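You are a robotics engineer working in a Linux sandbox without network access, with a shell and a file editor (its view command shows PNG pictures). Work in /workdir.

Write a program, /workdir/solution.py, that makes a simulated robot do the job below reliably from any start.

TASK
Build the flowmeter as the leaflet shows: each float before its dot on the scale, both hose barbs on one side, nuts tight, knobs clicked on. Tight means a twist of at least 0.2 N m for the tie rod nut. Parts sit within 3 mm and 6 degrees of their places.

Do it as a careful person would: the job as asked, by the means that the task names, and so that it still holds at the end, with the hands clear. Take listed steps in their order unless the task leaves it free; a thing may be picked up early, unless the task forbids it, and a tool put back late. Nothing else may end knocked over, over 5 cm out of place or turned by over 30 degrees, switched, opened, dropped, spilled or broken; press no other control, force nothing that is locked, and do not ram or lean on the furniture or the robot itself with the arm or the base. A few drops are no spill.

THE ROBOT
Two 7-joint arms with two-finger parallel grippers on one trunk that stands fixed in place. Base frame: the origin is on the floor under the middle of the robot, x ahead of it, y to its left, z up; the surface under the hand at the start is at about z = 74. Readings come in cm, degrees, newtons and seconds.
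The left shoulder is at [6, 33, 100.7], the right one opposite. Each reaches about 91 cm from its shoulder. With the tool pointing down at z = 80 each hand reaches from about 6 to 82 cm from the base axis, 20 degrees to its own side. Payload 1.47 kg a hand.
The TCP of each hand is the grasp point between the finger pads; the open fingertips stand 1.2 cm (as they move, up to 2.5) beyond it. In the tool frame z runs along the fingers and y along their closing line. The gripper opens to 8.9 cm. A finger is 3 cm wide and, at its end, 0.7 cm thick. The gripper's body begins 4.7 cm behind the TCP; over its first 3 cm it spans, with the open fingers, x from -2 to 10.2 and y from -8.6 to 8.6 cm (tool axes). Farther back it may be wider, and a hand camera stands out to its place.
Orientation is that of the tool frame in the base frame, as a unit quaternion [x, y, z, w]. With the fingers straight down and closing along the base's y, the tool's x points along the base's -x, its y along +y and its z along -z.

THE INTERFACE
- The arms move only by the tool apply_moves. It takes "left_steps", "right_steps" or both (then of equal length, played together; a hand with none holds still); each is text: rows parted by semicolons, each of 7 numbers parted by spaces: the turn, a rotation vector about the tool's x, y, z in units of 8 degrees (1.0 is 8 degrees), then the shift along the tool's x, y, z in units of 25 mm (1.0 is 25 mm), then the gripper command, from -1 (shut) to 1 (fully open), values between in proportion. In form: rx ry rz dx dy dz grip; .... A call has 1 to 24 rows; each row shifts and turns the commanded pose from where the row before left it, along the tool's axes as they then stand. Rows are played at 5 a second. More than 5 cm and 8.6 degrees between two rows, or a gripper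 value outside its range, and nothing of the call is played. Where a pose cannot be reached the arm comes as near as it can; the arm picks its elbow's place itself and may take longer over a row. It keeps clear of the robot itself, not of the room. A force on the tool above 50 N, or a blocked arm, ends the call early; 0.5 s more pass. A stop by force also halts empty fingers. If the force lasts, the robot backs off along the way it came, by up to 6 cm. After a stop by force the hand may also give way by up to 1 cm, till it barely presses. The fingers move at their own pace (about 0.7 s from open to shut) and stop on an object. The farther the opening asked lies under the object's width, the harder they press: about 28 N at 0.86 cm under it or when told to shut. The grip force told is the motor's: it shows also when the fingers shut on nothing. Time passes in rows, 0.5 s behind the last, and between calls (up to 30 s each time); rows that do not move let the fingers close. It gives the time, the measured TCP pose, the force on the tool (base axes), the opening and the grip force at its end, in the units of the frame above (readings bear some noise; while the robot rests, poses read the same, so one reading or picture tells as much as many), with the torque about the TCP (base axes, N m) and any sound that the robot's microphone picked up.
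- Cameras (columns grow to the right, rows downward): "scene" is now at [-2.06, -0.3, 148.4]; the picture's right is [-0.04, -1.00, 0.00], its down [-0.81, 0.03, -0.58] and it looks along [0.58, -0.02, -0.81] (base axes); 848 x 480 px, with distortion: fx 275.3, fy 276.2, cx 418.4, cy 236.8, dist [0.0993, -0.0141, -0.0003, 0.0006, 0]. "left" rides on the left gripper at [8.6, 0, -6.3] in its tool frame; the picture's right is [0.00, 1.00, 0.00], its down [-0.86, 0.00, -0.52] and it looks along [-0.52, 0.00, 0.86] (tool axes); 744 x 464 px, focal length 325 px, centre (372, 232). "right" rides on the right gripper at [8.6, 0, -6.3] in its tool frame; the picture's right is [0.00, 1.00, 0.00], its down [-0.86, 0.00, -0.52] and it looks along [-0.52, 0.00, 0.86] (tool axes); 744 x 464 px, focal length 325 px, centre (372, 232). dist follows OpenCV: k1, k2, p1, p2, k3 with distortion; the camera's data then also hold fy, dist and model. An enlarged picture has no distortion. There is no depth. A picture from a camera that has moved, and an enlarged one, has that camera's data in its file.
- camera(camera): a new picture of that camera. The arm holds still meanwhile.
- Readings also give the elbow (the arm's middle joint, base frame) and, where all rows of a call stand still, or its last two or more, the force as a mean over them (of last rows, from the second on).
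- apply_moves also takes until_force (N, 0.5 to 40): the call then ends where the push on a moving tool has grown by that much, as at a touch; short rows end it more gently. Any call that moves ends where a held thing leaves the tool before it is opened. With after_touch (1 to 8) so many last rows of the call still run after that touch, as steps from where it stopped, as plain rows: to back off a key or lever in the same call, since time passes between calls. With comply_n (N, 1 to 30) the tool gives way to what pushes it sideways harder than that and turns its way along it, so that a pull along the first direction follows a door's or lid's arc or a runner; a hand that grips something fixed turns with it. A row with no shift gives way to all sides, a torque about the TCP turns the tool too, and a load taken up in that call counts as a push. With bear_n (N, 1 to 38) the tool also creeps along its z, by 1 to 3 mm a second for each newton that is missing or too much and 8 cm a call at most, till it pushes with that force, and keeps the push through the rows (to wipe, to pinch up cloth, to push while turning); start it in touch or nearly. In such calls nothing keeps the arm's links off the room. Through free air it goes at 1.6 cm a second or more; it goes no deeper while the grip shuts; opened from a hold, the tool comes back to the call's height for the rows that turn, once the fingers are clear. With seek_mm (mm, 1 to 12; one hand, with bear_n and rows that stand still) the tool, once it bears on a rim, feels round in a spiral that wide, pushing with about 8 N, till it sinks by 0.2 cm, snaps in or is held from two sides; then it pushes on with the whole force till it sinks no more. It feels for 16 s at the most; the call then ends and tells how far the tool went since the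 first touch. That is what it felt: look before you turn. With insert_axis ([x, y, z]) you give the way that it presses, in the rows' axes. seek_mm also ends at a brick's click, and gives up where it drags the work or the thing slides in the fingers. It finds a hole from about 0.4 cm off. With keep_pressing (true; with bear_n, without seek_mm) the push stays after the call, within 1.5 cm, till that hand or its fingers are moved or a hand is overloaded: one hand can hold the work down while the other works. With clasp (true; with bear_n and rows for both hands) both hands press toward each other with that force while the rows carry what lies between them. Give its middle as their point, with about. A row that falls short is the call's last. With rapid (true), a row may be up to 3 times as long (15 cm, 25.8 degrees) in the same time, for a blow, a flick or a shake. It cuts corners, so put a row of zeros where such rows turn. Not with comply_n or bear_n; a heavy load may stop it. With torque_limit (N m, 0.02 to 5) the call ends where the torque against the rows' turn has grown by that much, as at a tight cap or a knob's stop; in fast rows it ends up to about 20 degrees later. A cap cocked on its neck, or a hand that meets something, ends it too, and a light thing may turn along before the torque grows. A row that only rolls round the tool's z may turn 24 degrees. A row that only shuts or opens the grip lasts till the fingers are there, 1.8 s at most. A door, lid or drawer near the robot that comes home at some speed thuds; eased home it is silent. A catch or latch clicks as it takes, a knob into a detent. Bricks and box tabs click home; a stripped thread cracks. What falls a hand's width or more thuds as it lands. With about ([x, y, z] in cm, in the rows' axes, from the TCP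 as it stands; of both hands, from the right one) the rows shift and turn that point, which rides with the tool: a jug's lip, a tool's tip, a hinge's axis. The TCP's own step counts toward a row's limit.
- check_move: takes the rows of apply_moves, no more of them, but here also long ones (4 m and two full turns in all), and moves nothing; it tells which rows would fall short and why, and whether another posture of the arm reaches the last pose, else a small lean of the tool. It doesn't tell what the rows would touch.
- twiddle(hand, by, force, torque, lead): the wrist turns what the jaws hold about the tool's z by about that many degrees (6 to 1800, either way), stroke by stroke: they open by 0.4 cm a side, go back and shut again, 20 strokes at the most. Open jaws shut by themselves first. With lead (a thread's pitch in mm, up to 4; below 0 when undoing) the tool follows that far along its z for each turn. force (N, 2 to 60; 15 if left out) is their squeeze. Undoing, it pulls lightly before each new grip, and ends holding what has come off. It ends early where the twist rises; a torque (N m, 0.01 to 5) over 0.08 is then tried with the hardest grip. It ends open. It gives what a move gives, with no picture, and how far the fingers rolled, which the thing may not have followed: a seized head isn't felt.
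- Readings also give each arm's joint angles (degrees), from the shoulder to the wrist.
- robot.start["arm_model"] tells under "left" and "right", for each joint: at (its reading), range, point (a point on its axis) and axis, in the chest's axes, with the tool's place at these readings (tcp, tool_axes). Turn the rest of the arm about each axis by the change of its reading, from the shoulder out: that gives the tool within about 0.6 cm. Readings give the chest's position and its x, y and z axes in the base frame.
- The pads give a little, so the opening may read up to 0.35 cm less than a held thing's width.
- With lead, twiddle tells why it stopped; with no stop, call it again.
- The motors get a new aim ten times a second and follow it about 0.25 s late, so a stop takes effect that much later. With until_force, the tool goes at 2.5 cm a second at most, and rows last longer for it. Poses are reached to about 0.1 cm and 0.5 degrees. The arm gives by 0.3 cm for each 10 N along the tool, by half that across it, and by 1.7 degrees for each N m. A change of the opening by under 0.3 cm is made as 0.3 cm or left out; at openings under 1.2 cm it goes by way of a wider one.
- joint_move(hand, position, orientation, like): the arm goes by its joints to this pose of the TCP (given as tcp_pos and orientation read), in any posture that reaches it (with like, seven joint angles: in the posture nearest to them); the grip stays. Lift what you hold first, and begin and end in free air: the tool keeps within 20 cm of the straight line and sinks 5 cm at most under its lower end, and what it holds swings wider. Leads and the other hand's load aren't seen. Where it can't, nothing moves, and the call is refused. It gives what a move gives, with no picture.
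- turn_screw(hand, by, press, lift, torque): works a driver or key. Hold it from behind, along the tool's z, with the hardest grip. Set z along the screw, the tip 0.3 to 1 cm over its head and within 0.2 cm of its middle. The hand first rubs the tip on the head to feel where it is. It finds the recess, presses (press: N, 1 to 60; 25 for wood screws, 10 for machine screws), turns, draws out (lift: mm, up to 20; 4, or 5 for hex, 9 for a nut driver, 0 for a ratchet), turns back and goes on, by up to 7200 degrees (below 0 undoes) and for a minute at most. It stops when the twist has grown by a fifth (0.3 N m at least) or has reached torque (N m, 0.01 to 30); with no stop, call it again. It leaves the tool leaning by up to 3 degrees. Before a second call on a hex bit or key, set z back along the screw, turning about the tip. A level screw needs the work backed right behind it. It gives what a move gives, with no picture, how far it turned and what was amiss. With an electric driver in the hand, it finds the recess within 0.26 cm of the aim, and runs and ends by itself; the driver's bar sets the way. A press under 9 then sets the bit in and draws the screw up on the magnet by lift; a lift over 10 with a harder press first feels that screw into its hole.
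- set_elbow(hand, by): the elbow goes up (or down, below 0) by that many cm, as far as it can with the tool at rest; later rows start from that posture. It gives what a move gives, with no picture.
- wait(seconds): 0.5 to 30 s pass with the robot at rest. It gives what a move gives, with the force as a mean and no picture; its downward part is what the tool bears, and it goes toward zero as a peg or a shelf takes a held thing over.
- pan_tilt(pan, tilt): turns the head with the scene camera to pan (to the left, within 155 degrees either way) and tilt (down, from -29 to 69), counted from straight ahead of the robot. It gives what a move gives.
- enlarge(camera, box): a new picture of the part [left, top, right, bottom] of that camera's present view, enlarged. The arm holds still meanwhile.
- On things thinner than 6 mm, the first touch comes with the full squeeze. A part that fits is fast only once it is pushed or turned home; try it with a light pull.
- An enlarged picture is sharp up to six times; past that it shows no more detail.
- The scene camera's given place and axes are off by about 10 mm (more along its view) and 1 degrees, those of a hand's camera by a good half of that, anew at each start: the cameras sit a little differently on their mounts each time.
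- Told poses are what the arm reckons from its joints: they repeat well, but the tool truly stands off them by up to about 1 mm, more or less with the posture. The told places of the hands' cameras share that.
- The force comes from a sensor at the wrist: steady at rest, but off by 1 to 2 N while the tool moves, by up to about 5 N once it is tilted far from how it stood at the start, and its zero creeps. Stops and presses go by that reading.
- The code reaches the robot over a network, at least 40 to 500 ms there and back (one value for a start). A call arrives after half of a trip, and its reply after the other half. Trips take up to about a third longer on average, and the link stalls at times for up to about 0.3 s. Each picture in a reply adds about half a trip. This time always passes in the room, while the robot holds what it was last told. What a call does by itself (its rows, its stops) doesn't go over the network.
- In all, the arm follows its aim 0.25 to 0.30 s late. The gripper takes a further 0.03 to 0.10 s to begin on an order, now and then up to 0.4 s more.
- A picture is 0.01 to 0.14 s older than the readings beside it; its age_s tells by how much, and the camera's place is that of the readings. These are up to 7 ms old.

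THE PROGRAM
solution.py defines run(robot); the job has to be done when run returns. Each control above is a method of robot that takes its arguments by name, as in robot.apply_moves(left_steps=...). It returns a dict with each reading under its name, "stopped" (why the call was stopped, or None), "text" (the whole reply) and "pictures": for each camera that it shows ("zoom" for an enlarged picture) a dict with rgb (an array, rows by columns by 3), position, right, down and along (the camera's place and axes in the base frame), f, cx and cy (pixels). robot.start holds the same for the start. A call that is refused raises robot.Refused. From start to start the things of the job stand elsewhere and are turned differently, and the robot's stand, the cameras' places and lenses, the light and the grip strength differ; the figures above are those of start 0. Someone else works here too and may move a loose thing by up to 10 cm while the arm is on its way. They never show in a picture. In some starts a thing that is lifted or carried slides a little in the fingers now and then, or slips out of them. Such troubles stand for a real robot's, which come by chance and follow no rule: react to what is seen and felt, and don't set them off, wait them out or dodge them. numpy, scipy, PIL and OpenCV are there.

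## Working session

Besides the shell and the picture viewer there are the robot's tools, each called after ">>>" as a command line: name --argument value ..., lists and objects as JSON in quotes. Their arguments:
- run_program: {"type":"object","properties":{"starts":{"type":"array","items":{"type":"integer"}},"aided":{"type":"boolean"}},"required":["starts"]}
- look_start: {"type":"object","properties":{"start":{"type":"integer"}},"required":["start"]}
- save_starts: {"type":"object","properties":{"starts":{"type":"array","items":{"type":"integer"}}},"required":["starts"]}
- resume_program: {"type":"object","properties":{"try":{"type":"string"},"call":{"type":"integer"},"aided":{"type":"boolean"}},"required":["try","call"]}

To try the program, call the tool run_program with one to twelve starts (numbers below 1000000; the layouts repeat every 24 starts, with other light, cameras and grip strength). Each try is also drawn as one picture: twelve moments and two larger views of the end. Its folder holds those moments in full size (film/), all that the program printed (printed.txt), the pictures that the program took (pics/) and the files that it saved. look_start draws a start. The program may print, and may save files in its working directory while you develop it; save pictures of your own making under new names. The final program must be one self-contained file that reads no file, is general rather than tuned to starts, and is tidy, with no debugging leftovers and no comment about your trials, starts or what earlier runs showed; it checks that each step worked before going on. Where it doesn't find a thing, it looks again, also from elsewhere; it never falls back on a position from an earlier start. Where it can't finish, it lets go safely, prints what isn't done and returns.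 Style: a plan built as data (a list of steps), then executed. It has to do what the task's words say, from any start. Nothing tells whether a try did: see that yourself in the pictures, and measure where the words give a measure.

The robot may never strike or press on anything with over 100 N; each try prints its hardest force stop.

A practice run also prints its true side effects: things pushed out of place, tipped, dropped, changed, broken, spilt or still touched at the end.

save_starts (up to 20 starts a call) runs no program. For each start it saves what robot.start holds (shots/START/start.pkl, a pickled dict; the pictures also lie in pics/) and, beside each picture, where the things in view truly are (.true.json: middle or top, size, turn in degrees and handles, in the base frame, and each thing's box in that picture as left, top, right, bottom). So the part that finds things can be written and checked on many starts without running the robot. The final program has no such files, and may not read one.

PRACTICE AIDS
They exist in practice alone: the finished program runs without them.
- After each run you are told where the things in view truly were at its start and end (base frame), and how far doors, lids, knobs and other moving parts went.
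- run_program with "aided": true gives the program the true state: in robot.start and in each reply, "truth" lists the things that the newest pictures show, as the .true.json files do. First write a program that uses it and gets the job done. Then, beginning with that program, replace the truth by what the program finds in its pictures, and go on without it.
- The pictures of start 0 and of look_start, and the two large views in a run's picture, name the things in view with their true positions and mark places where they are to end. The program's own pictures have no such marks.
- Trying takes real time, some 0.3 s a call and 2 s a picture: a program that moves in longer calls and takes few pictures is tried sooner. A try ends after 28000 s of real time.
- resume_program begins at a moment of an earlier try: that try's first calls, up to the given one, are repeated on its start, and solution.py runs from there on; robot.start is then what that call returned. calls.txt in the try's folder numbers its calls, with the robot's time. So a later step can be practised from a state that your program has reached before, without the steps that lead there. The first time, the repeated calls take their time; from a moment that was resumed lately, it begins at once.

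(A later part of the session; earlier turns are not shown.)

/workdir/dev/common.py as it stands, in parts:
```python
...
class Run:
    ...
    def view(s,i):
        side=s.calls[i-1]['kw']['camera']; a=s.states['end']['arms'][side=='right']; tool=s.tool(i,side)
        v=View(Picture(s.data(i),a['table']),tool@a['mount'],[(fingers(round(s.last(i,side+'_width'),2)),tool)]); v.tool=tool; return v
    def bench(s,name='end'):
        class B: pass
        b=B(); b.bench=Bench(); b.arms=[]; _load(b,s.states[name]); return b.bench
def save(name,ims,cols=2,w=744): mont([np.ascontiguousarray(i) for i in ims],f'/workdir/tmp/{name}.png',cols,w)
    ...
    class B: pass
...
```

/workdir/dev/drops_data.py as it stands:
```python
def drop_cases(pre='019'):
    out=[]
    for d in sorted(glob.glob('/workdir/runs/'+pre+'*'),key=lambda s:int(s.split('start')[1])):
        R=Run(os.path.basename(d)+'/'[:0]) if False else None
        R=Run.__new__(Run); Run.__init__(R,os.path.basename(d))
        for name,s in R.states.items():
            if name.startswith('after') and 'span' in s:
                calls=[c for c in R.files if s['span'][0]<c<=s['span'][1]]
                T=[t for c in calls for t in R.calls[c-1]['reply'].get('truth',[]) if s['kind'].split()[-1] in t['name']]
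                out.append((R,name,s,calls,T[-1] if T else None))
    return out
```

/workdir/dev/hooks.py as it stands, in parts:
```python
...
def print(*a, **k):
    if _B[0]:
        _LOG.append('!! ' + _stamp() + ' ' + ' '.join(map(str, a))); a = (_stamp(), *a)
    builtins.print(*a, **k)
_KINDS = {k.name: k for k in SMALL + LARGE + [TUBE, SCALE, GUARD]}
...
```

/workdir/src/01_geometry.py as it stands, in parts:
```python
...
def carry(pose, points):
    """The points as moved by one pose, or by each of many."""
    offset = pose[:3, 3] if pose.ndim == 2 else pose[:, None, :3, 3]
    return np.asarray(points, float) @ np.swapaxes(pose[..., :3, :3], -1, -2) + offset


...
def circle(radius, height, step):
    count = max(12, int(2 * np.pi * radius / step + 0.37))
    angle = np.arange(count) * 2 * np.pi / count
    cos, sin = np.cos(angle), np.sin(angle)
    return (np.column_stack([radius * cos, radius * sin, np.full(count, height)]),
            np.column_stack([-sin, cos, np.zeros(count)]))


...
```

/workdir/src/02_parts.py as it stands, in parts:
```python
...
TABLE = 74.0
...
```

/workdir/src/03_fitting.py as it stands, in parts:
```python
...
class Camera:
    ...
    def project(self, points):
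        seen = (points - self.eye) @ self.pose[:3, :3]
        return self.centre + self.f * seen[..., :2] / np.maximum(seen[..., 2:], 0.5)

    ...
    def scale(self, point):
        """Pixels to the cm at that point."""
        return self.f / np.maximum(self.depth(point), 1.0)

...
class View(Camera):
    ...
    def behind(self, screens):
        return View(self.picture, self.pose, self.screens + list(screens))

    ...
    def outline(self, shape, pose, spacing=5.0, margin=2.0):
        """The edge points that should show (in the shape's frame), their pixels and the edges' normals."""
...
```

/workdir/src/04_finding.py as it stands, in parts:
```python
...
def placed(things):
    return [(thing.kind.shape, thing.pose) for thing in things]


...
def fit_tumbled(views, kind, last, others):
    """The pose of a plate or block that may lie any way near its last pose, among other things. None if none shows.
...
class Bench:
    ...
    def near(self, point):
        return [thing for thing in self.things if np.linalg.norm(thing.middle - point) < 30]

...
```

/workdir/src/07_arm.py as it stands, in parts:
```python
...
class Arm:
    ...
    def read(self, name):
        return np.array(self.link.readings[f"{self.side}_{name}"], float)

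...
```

```bash
cd /workdir; cat > dev/t17.py <<'E'
exec(open('/workdir/dev/fake.py').read()); exec(open('/workdir/dev/drops_data.py').read())
C=drop_cases(); ims=[]
for k in map(int,sys.argv[1:]):
    R,name,s,calls,T=C[k]; B=R.bench(name); kind=_KINDS[s['kind']]
    V=[R.view(c) for c in calls[:4]]; things=B.near(s['near']*(1,1,0)+TABLE*Z)
    f=fit_tumbled(V,kind,s['last'],placed(things)); c=np.array(T['centre']); print(T,carry(f.pose,kind.shape.middle))
    for v in V:
        p=v.project(c); h=9*v.scale(c); z=240/h
        M=np.array([[z,0,240-z*p[0]],[0,z,240-z*p[1]]]); im=cv2.warpAffine(v.picture.rgb,M,(480,480),flags=cv2.INTER_CUBIC)
        for u in v.behind(placed(things)).outline(kind.shape,f.pose,spacing=6)[1]: cv2.circle(im,tuple(map(int,np.round(M@[*u,1]))),1,(255,0,255),-1)
        ims.append(im)
save('a',ims,4,480)
E
python dev/t17.py 14 22 4
```

```text
{'name': 'tube guard', 'centre': [47.9, 1.3, 74.9], 'size': [11.0, 0.4, 10.6], 'yaw': -152.0, 'tilt': 97, 'foot_top_z': [74.0, 75.8]} [48.302  0.88  74.638]
{'name': 'tube guard', 'centre': [50.5, -26.2, 76.1], 'size': [11.0, 0.4, 10.6], 'yaw': -75.0, 'tilt': 86, 'foot_top_z': [74.0, 78.2]} [ 49.828 -26.26   76.187]
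{'name': 'tube guard', 'centre': [47.5, -5.4, 79.3], 'size': [11.0, 0.4, 10.6], 'yaw': -90.0, 'tilt': 0, 'foot_top_z': [74.0, 84.6]} [47.414 -5.341 79.068]
```

View /workdir/tmp/a.png

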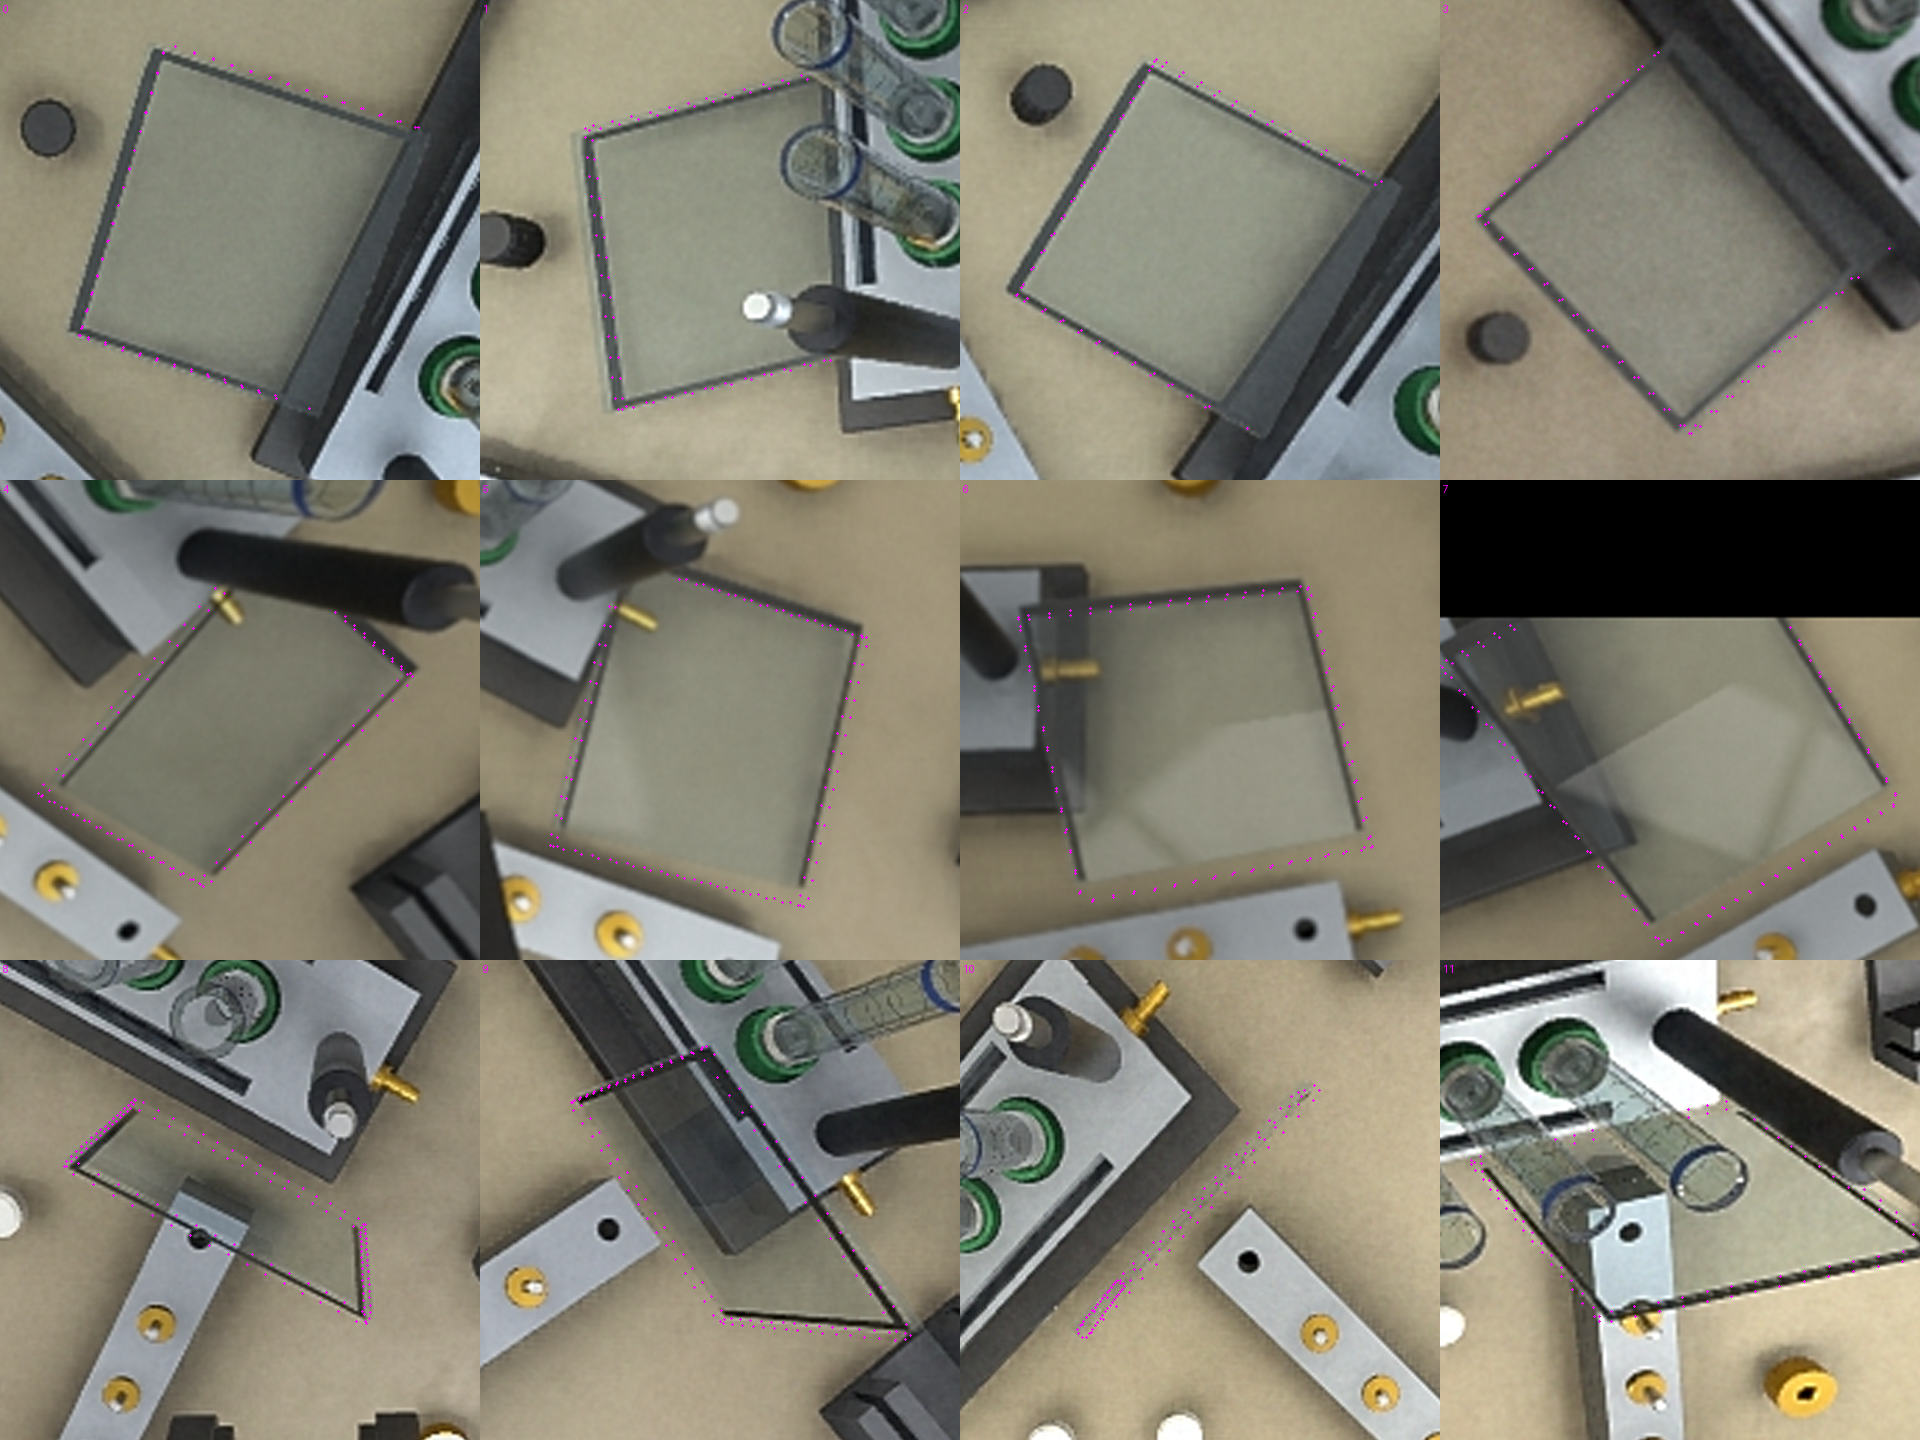

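```bash
cd /workdir; ls; ls src dev old; wc -l src/*; cat src/01*; cat src/02*
```

```text
build.py
dev
mont.py
old
pics
runs
shots
solution.py
src
start0
tmp
dev:
a1.py
a2.py
a3.py
an2.py
arm.py
col.py
common.py
drops.py
drops_data.py
e1.py
e2.py
e3.py
e4.py
e5.py
e6.py
e7.py
ed.py
exp1.py
exp2.py
exp3.py
fake.py
fing.py
fing2.py
fing3.py
fing4.py
geo1.py
geo2.py
geo3.py
geo4.py
geo5.py
geo6.py
geo7.py
geo8.py
hooks.py
k1.py
leaf.py
leaf2.py
lib.py
lint.py
mkbench.py
new04.py
show.py
stats.py
t1.py
t10.py
t11.py
t12.py
t13.py
t14.py
t15.py
t16.py
t17.py
t2.py
t3.py
t4.py
t5.py
t6.py
t7.py
t8.py
t9.py
tri.py

old:
solution_020.py
src0
src_014
src_015
src_015b
src_017
src_018
src_018a
src_020
v013

src:
01_geometry.py
02_parts.py
03_fitting.py
04_finding.py
05_kinematics.py
06_planning.py
07_arm.py
08_cell.py
09_skills.py
10_plan.py
   272 src/01_geometry.py
   177 src/02_parts.py
   266 src/03_fitting.py
   477 src/04_finding.py
    69 src/05_kinematics.py
   502 src/06_planning.py
   165 src/07_arm.py
   200 src/08_cell.py
   446 src/09_skills.py
    63 src/10_plan.py
  2637 total
"""Builds the flowmeter of the leaflet. Lengths are in cm, angles in degrees, forces in N."""
import copy
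from contextlib import suppress
from dataclasses import dataclass, replace
from functools import cached_property, lru_cache, partial
from itertools import combinations

import cv2
import numpy as np
from scipy.ndimage import binary_fill_holes, gaussian_filter1d
from scipy.sparse.csgraph import dijkstra
from scipy.spatial import ConvexHull, cKDTree
from scipy.spatial.transform import Rotation


class Setback(Exception):
    """Something did not go as meant. The step may be tried again."""


# ---------------------------------------------------------------- frames and solids

X, Y, Z = np.eye(3)


def unit(v):
    v = np.asarray(v, float)
    return v / np.maximum(np.linalg.norm(v, axis=-1, keepdims=True), 1e-12)


def wrap(angle):
    return (angle + 180.0) % 360.0 - 180.0


def grid(*axes):
    """All combinations of the given values, one in each row."""
    return np.stack(np.meshgrid(*axes, indexing="ij"), -1).reshape(-1, len(axes)).astype(float)


def spaced(low, high, step):
    return np.linspace(low, high, int(np.ceil(abs(high - low) / step)) + 1)


def frame(position=(0, 0, 0), rotation=None):
    pose = np.eye(4)
    pose[:3, 3] = position
    if rotation is not None:
        pose[:3, :3] = rotation
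    return pose


def shift(x=0.0, y=0.0, z=0.0):
    return frame((x, y, z))


def turn(axis, angle=1.0):
    """The turn by the rotation vector axis * angle."""
    return frame(rotation=cv2.Rodrigues(np.radians(np.asarray(axis, float) * angle))[0])


def nudge(twist):
    """A motion from its three shifts and three turns."""
    return shift(*twist[:3]) @ turn(twist[3:])


def nudges(twists):
    motions = np.tile(np.eye(4), (len(twists), 1, 1))
    motions[:, :3, :3] = Rotation.from_rotvec(twists[:, 3:], degrees=True).as_matrix()
    motions[:, :3, 3] = twists[:, :3]
    return motions


def flats(points, headings):
    return nudges(np.column_stack([points, np.outer(headings, Z)]))


def flat(x, y, z, heading=0.0):
    return shift(x, y, z) @ turn(Z, heading)


def inverse(pose):
    return np.linalg.inv(pose)


def carry(pose, points):
    """The points as moved by one pose, or by each of many."""
    offset = pose[:3, 3] if pose.ndim == 2 else pose[:, None, :3, 3]
    return np.asarray(points, float) @ np.swapaxes(pose[..., :3, :3], -1, -2) + offset


def heading_of(vector):
    return np.degrees(np.arctan2(vector[..., 1], vector[..., 0]))


def angle_between(a, b):
    return np.degrees(np.arccos(np.clip(unit(a) @ unit(b), -1, 1)))


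def rotation_vector(pose):
    return Rotation.from_matrix(pose[..., :3, :3]).as_rotvec(degrees=True)


def apart(a, b):
    """The distance and the angle between two poses."""
    return np.linalg.norm(a[:3, 3] - b[:3, 3]), np.linalg.norm(rotation_vector(inverse(a) @ b))


def between(a, b, share):
    return frame(a[:3, 3] + share * (b[:3, 3] - a[:3, 3]), (a @ turn(rotation_vector(inverse(a) @ b), share))[:3, :3])


def segment(a, b, step):
    """Points along a straight edge, with their directions."""
    a, b = np.asarray(a, float), np.asarray(b, float)
    count = max(2, int(np.linalg.norm(b - a) / step + 0.37))
    along = (np.arange(count)[:, None] + 0.5) / count
    return a + along * (b - a), np.tile(unit(b - a), (count, 1))


def circle(radius, height, step):
    count = max(12, int(2 * np.pi * radius / step + 0.37))
    angle = np.arange(count) * 2 * np.pi / count
    cos, sin = np.cos(angle), np.sin(angle)
    return (np.column_stack([radius * cos, radius * sin, np.full(count, height)]),
            np.column_stack([-sin, cos, np.zeros(count)]))


class Box:
    """A solid. Unless it is edged its edges are not looked for; if it is clear it hides nothing."""

    def __init__(self, xs, ys, zs, pose=np.eye(4), edged=True, clear=False):
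        self.low, self.high = np.sort([xs, ys, zs], axis=1).T.astype(float)
        self.pose, self.edged, self.clear = pose, edged, clear

    def distance(self, points):
        out = np.maximum(self.low - points, points - self.high)
        return np.linalg.norm(np.maximum(out, 0), axis=-1) + np.minimum(out.max(-1), 0)

    def edges(self, eye, step):
        corners = grid(*zip(self.low, self.high))
        return [segment(corners[a], corners[a | bit], step) for a in range(8) for bit in (1, 2, 4) if not a & bit]

    def surface(self, step):
        points = grid(*(spaced(low, high, step) for low, high in zip(self.low, self.high)))
        return points[self.distance(points) > -1e-6]


class Lathe:
    """A solid turned about z. Its profile lists (radius, height) anticlockwise."""

    def __init__(self, profile, pose=np.eye(4), edged=True, clear=False):
        self.profile = np.array(profile, float)
        self.pose, self.edged, self.clear = pose, edged, clear
        self.sides = [(a, b) for a, b in zip(self.profile, np.roll(self.profile, -1, 0)) if a[0] or b[0]]
        radius, height = self.profile.T
        self.low = np.array([-radius.max(), -radius.max(), height.min()])
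        self.high = np.array([radius.max(), radius.max(), height.max()])

    def distance(self, points):
        radius, height = np.hypot(points[..., 0], points[..., 1]), points[..., 2]
        nearest, inside = np.full(radius.shape, np.inf), np.zeros(radius.shape, bool)
        for a, b in self.sides:
            (dr, dh), r, h = b - a, radius - a[0], height - a[1]
            along = np.clip((r * dr + h * dh) / (dr * dr + dh * dh), 0, 1)
            nearest = np.minimum(nearest, (r - along * dr) ** 2 + (h - along * dh) ** 2)
            if dh:
                inside ^= ((a[1] > height) != (b[1] > height)) & (r < h * dr / dh)
        return np.sqrt(nearest) * np.where(inside, -1, 1)

    def edges(self, eye, step):
        found = [circle(radius, height, step) for radius, height in self.profile if radius]
        bearing, away = np.arctan2(eye[1], eye[0]), np.hypot(eye[0], eye[1])
        for a, b in self.sides:
            dr, dh = b - a
            if dh > 0 and abs(cos := (a[0] + dr / dh * (eye[2] - a[1])) / (away + 1e-9)) < 1:
                for angle in (bearing - np.arccos(cos), bearing + np.arccos(cos)):
                    out = np.array([np.cos(angle), np.sin(angle), 0])
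                    found.append(segment(a[0] * out + a[1] * Z, b[0] * out + b[1] * Z, step))
        return found

    def surface(self, step):
        return np.vstack([circle(*(a + share * (b - a)), step)[0] for a, b in self.sides
                          for share in spaced(0, 1, step / np.linalg.norm(b - a))[1:]])


def cylinder(radius, bottom, top, pose=np.eye(4), **options):
    return Lathe([(0, bottom), (radius, bottom), (radius, top), (0, top)], pose, **options)


class Ring:
    """A round edge on a surface."""

    def __init__(self, radius, pose):
        self.radius, self.pose = radius, pose

    def edges(self, eye, step):
        return [circle(self.radius, 0.0, step)]


class Line:
    """Straight edges on a surface, from point to point."""

    def __init__(self, *points, pose=np.eye(4)):
        self.points, self.pose = points, pose

    def edges(self, eye, step):
        return [segment(a, b, step) for a, b in zip(self.points, self.points[1:])]


def oblong(xs, ys, pose):
    return Line(*[(xs[i], ys[j], 0) for i, j in ((0, 0), (1, 0), (1, 1), (0, 1), (0, 0))], pose=pose)


class Shape:
    """Solids, and marks on them that show as further edges."""

    def __init__(self, solids, marks=()):
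        self.solids, self.marks = list(solids), list(marks)
        self.opaque = [solid for solid in self.solids if not solid.clear]
        self.corners = np.vstack([carry(s.pose, grid(*zip(s.low, s.high))) for s in self.solids])
        self.low, self.high = self.corners.min(0), self.corners.max(0)
        self.middle, self.radius = (self.low + self.high) / 2, np.linalg.norm(self.high - self.low) / 2

    @cached_property
    def hulls(self):
        """For each solid, points that span it."""
        return [carry(s.pose, s.surface(30.0 if isinstance(s, Box) else 0.6)) for s in self.solids]

    @cached_property
    def cloud(self):
        """Points all over the surface."""
        return np.vstack([carry(s.pose, s.surface(max(0.6, self.radius / 25))) for s in self.solids])

    def distance(self, points, solids=None):
        return np.min([s.distance((points - s.pose[:3, 3]) @ s.pose[:3, :3]) for s in solids or self.solids], axis=0)

    def edges(self, eye, step):
        """Points on all edges and outlines as seen from eye, their directions, and which lie on marks."""
        points, directions, marked = [], [], []
        for piece in [solid for solid in self.solids if solid.edged] + self.marks:
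            for p, d in piece.edges(carry(inverse(piece.pose), eye), step):
                points.append(carry(piece.pose, p))
                directions.append(d @ piece.pose[:3, :3].T)
                marked.append(np.full(len(p), piece in self.marks))
        return np.vstack(points), np.vstack(directions), np.concatenate(marked)

    def hides(self, points, eye, first=0.03):
        """Whether the shape stands between each point and the eye."""
        hidden = np.zeros(len(points), bool)
        rays, length = unit(eye - points), np.linalg.norm(eye - points, axis=1)
        nearest = np.einsum("ij,ij->i", self.middle - points, rays)
        miss = np.linalg.norm(points + np.maximum(nearest, 0)[:, None] * rays - self.middle, axis=1)
        gone, end = np.maximum(first, nearest - self.radius), np.minimum(length, nearest + self.radius)
        live = np.flatnonzero(miss < self.radius)
        for count in range(40):
            if not len(live) or not self.opaque:
                break
            gap = self.distance(points[live] + gone[live, None] * rays[live], self.opaque)
            hidden[live] = gap < -0.003
            gone[live] += np.maximum(gap, 0.02 + 0.015 * count)
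            live = live[~hidden[live] & (gone[live] < end[live])]
        return hidden


def joined(pairs):
    """One shape made of several, given as (shape, pose) pairs."""
    def moved(piece, pose):
        piece = copy.copy(piece)
        piece.pose = pose @ piece.pose
        return piece

    return Shape([moved(solid, pose) for shape, pose in pairs for solid in shape.solids],
                 [moved(mark, pose) for shape, pose in pairs for mark in shape.marks])
# ---------------------------------------------------------------- the things of the job, and the gripper

TABLE = 74.0
TAN, GREY, DARK, WHITE, GREEN, BLUE, RED, GOLD = (1 << k for k in range(8))
NEUTRAL = GREY | DARK | WHITE
COLUMNS, RODS, SLOT = (-3.8, 0.0, 3.8), (-8.0, 8.0), 2.7
FLOOR, DECK, SHOULDER, ROD_TOP = 2.2, 3.6, 13.3, 16.5


@dataclass(eq=False)
class Kind:
    """A sort of thing. Its frame lies at the middle of its bottom; x points to a barb, y to the back."""
    name: str
    shape: Shape
    colour: int = 0           # of a small round part
    patches: tuple = ()       # (points, colours) by which a large thing is searched
    tell: tuple = ()          # (points, colours) that tell which way round it stands
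    headings: tuple = (0,)    # turns about z that leave its outline much the same
    holds: tuple = ()         # (kind, pose) of what stands in it at first
    width: float = 0.0        # between the fingers
    opening: float = 0.0      # the opening with which it is approached
    release: float = 0.0      # the opening that lets it go, and approaches it where room is short
    zone: tuple = (0.0, 0.0)  # the heights between which it is held
    offsets: tuple = (0.0,)   # the places along x where it may be held
    round: bool = True

    @property
    def beacon(self):
        """The colour by which a fallen round part is searched, and the height on its axis at which that shows."""
        return (self.colour, self.shape.middle[2]) if self.colour else (BLUE, self.shape.high[2] - 0.3)


@dataclass(eq=False)
class Thing:
    kind: Kind
    pose: np.ndarray
    on: "Thing" = None    # what it stands in or on, if not the table
    seat: "Seat" = None   # where it has been built in
    lost: bool = False    # it has not turned out to be where it was seen
    fallen: bool = False  # it has been measured as it lies, from two sides

    @property
    def middle(self):
        return carry(self.pose, self.kind.shape.middle)


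@dataclass(eq=False)
class Seat:
    """A place for a part. Heights count from the table."""
    kind: Kind
    place: tuple         # where the part ends up, in the base's frame
    mouth: float         # the height at which it meets what takes it
    level: float         # the fingers stay above this height...
    rim: float = np.inf  # ...within this distance of the part's axis
    into: Kind = None    # the part that takes it, if not the base
    drop: float = 0.0    # how far above its end it is let go
    lean: float = 70.0   # how far the hand may lean
    firm: bool = True    # whether it is lowered until it bears on something
    push: float = 8.0    # the force at which the lowering ends


def around(half_length, half_width, sides=slice(None)):
    """Points on the table in front of a footprint, at its ends and behind it."""
    along, across = spaced(-half_length, half_length, 2.5), spaced(-half_width, half_width, 2.5)
    rows = [grid(along, [-half_width - 1.2], [0]), grid([-half_length - 1.5, half_length + 1.5], across, [0]),
            grid(along, [half_width + 1.2], [0])]
    return np.vstack(rows[sides])


def turned(name, profile, colour, **options):
    return Kind(name, Shape([Lathe(profile)]), colour, **options)


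def plate_kind(name, clear, tell=()):
    return Kind(name, Shape([Box((-5.5, 5.5), (-0.2, 0.2), (0, 10.6), clear=clear)]), tell=tell, width=0.4, opening=2.0,
                release=1.0, zone=(8.7, 10.6), offsets=(-2.7, -2.3, -1.9, -1.5, -1.1, 1.1, 1.5, 1.9, 2.3, 2.7),
                round=False)


ALONG_X = turn(Y, 90)
BASE = Kind("base", Shape(
    [Box((-10.48, 10.48), (-4.97, 4.97), (0, 1.15)), Box((-9.5, 9.5), (-3.4, 3.4), (1.15, DECK))]
    + [Lathe([(0, DECK), (0.89, DECK), (0.89, SHOULDER), (0.4, SHOULDER), (0.4, 16.25), (0.3, ROD_TOP), (0, ROD_TOP)],
             shift(x)) for x in RODS]
    + [cylinder(0.4, 9.5, 11.5, shift(z=2.4) @ ALONG_X, edged=False, clear=True)],
    [Ring(radius, shift(x, 0, DECK - depth)) for x in COLUMNS for radius, depth in ((1.56, 0), (1.41, 0.16))]
    + [oblong((-5.6, 5.6), (y - 0.385, y + 0.385), shift(z=DECK)) for y in (-SLOT, SLOT)]),
    patches=((grid(spaced(-9, 9, 3), (-2.6, 0, 2.6), [DECK]), NEUTRAL),
             (grid(spaced(-9.7, 9.7, 4), (-4.3, 4.3), [1.15]), GREY | DARK),
             (grid(RODS, [0], (6, 9, 12)), DARK), (around(10.5, 5.5), TAN)),
    tell=(grid((10.2, 10.6, 11.0), [0], (2.4, 2.55)), GOLD), headings=(0, 180))
BLOCK = Kind("valve block", Shape(
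    [Box((-9.48, 9.48), (-1.59, 1.59), (0, 2.4))]
    + [Lathe([(0, 2.4), (0.8, 2.4), (0.8, 2.82), (0.295, 2.82), (0.295, 3.68), (0.19, 3.8), (0, 3.8)], shift(x))
       for x in COLUMNS]
    + [cylinder(0.4, 9.5, 11.5, shift(z=1.2) @ ALONG_X, edged=False, clear=True)],
    [Ring(0.445, shift(x, 0, 2.4)) for x in RODS]),
    patches=((grid(spaced(-8.7, 8.7, 2), (-1, 1), [2.4]), NEUTRAL | GOLD), (grid(COLUMNS, (-0.5, 0.5), [2.8]), GOLD),
             (around(10, 2.2), TAN)),
    tell=(grid((10.2, 10.6, 11.0), [0], (1.2, 1.35)), GOLD), headings=(0, 180),
    width=3.2, opening=4.4, release=4.0, zone=(0.4, 2.4), offsets=(0.0, -2.0, 2.0), round=False)
DOTS = grid(COLUMNS, [-0.2], [9.55])
PLATES = SCALE, GUARD = plate_kind("scale plate", False, (DOTS, BLUE | RED | GOLD)), plate_kind("tube guard", True)
TUBE = Kind("flow tube", Shape(
    [cylinder(0.99, 0, 8.9), cylinder(1.0, 8.9, 10.5, edged=False, clear=True)],
    [Ring(1.0, shift(z=height)) for height in (2.0, 2.52, 10.0, 10.39)]),
    tell=(grid((-0.3, 0.3), (-0.3, 0.3), [2.26]), WHITE), width=2.0, opening=4.0, release=2.8, zone=(8.0, 10.5))
ROD = Kind("tie rod", Shape([cylinder(0.89, DECK, SHOULDER), cylinder(0.4, SHOULDER, ROD_TOP)]),
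           width=1.79, opening=4.2, release=4.2, zone=(10.6, SHOULDER))
CUP = turned("seal cup", [(0.4, 0), (1.376, 0), (1.376, 2.3), (1.18, 2.3), (1.035, 2.16), (1.035, 0.4), (0.4, 0.4)],
             GREEN, width=1.9, opening=4.2, release=3.3, zone=(0.2, 2.3))
FLOATS = [turned(f"{name} float", [(0, 0), (0.38, 0), (0.6, 0.39), (0.6, 2.12), (0.5, 2.22), (0, 2.22)],
                 colour, width=1.2, opening=2.6, release=1.8, zone=(0.45, 2.1))
          for name, colour in (("blue", BLUE), ("red", RED), ("gold", GOLD))]
STOP = turned("float stop", [(0, 0), (0.52, 0), (0.68, 0.12), (0.68, 0.7), (1, 0.7), (1, 1.6), (0.8, 1.8), (0, 1.8)],
              WHITE, width=2.0, opening=3.6, release=2.8, zone=(0.7, 1.6))
NUT = turned("nut", [(0.53, 0), (0.76, 0), (0.82, 0.39), (1.27, 0.39), (1.27, 1.39), (0.476, 1.39), (0.42, 0.1)],
             GOLD, width=2.55, opening=4.1, release=3.4, zone=(0.39, 1.39))
KNOB = turned("knob", [(0.4, 0), (0.973, 0), (0.973, 1.53), (0.853, 1.69), (0, 1.69), (0, 1.1), (0.4, 1.1)],
              DARK, width=2.0, opening=3.6, release=2.8, zone=(0.2, 1.53))
SMALL = [CUP, *FLOATS, STOP, NUT, KNOB]

PEGS = [shift(x, 6.5, 1.5) for x in (-6.5, 0, 6.5)]
RACK = Kind("rack", Shape(
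    [Box((-9.5, 9.5), (-9.5, 9.5), (0, 1.5))] + [cylinder(0.65, 0, 2.4, peg, edged=False, clear=True) for peg in PEGS],
    [Ring(0.63, shift(x, y, 1.5)) for x in (-6.5, 0, 6.5) for y in (-7.0, -0.5)]),
    patches=((grid(spaced(-8.5, 8.5, 3), spaced(-8.5, 8.5, 3), [1.5]), GREY | DARK), (around(9.5, 9.5), TAN)),
    headings=(0, 90, 180, 270), holds=tuple((TUBE, peg) for peg in PEGS))
STAND = Kind("stand", Shape(
    [Box((-6, 6), (-4, 4), (0, 0.6))]
    + [Box((-6, 6), (side * inner, side * outer), (0.6, 2.4)) for side in (-1, 1)
       for inner, outer in ((1.6, 2.54), (3.08, 4))]),
    patches=((grid(spaced(-5, 5, 2.5), (-3.5, -1.5, 0.5), [2]), GREY | DARK),
             (grid((-4.8, -2, 2, 4.8), [2.6], (7.5, 9, 10.5)), WHITE | GREY), (around(6, 4), TAN)),
    tell=(np.vstack([DOTS + (x, 2.8, 0.6) for x in (-0.3, 0, 0.3)]), BLUE | RED | GOLD),
    holds=((GUARD, shift(0, -2.8, 0.6)), (SCALE, shift(0, 2.8, 0.6))))
BOARD = turn(X, 60)
LEAFLET = Kind("leaflet", Shape(
    [Box((-21.2, 21.2), (0, 30.4), (-0.3, 0), BOARD), Box((-21.2, 21.2), (15, 19.5), (0, 25), edged=False, clear=True),
     Box((-21.2, 21.2), (7, 15), (0, 11), edged=False, clear=True)],
    [oblong((5.6, 19.5), (1.3, 7.85), BOARD)]),
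    patches=((carry(BOARD, grid((-20.4, -10, 0, 10, 20.4), (0.6, 9, 18.5, 27.5), [0])), WHITE),
             (carry(BOARD, grid(spaced(6.5, 18.5, 3), (2, 7), [0])), GREY | DARK),
             (grid(spaced(-20, 20, 4), [-1.5], [0]), TAN), (grid((-23.5, 23.5), (1, 4, 7), [0]), TAN)))
LARGE = [LEAFLET, RACK, BASE, STAND, BLOCK]
STOCK = {BASE: 1, LEAFLET: 1, CUP: 3, TUBE: 3, STOP: 3, GUARD: 1, SCALE: 1, BLOCK: 1, NUT: 2, KNOB: 3,
         **{kind: 1 for kind in FLOATS}}

FULL_OPENING = 8.87
BODY = Shape([Box((-2.7, 2.7), (-5.2, 5.2), (-9, -4.7)), Box((-3.7, 3.7), (-5.3, 5.3), (-18, -9)),
              cylinder(4.6, -30, -18), Box((-5.5, -3), (-1.7, 1.7), (-12, -8.3)),
              Box((3, 8.5), (-1, 1), (-12.3, -8)), Box((7.5, 11.1), (-1.4, 1.4), (-9.8, -6.3))])
FINGERS_DOWN = turn(Y, 180)
MOUNT = frame((8.6, 0, -6.3), np.column_stack([Y, unit((-0.856, 0, -0.517)), unit((-0.517, 0, 0.856))]))


def fingertip(opening):
    """How far the fingertips stand beyond the TCP."""
    return np.sqrt(5.41 ** 2 - (opening / 2 - 0.92) ** 2) - 2.89


@lru_cache(maxsize=64)
def fingers(opening):
    """The fingers and their links, marked where the hand's own camera sees sharp edges."""
    tip, half, solids, marks = fingertip(opening), opening / 2, [], []
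    for side in (-1, 1):
        at = shift(0, side * half, tip)
        solids += [Box((-x, x), (side * inner, side * outer), zs, at, edged=False) for x, inner, outer, zs in (
            (1.57, 0, 0.7, (-4.1, 0)), (0.85, 0.7, 1.35, (-4.1, -0.9)), (1.35, 0.2, 2.4, (-5.3, -3.9)),
            (1.35, 0.2, min(5.2 - 0.05 * opening, 8.6 - half), (-8.5 - tip, -5.1)))]
        marks += [Line(*[(x, side * y, z) for x, y, z in line], pose=at) for line in (
            ((1.574, 0.7, -0.5), (1.574, 0.7, -3.6)), ((1.454, 0.25, -0.143), (1.454, 0.6, -0.143)),
            ((1.457, 0, -0.7), (1.457, 0, -3.4)), ((-1.457, 0, -0.7), (-1.457, 0, -3.4)),
            ((1, 0, -0.17), (-1, 0, -0.17)))]
    return Shape(solids, marks)
```

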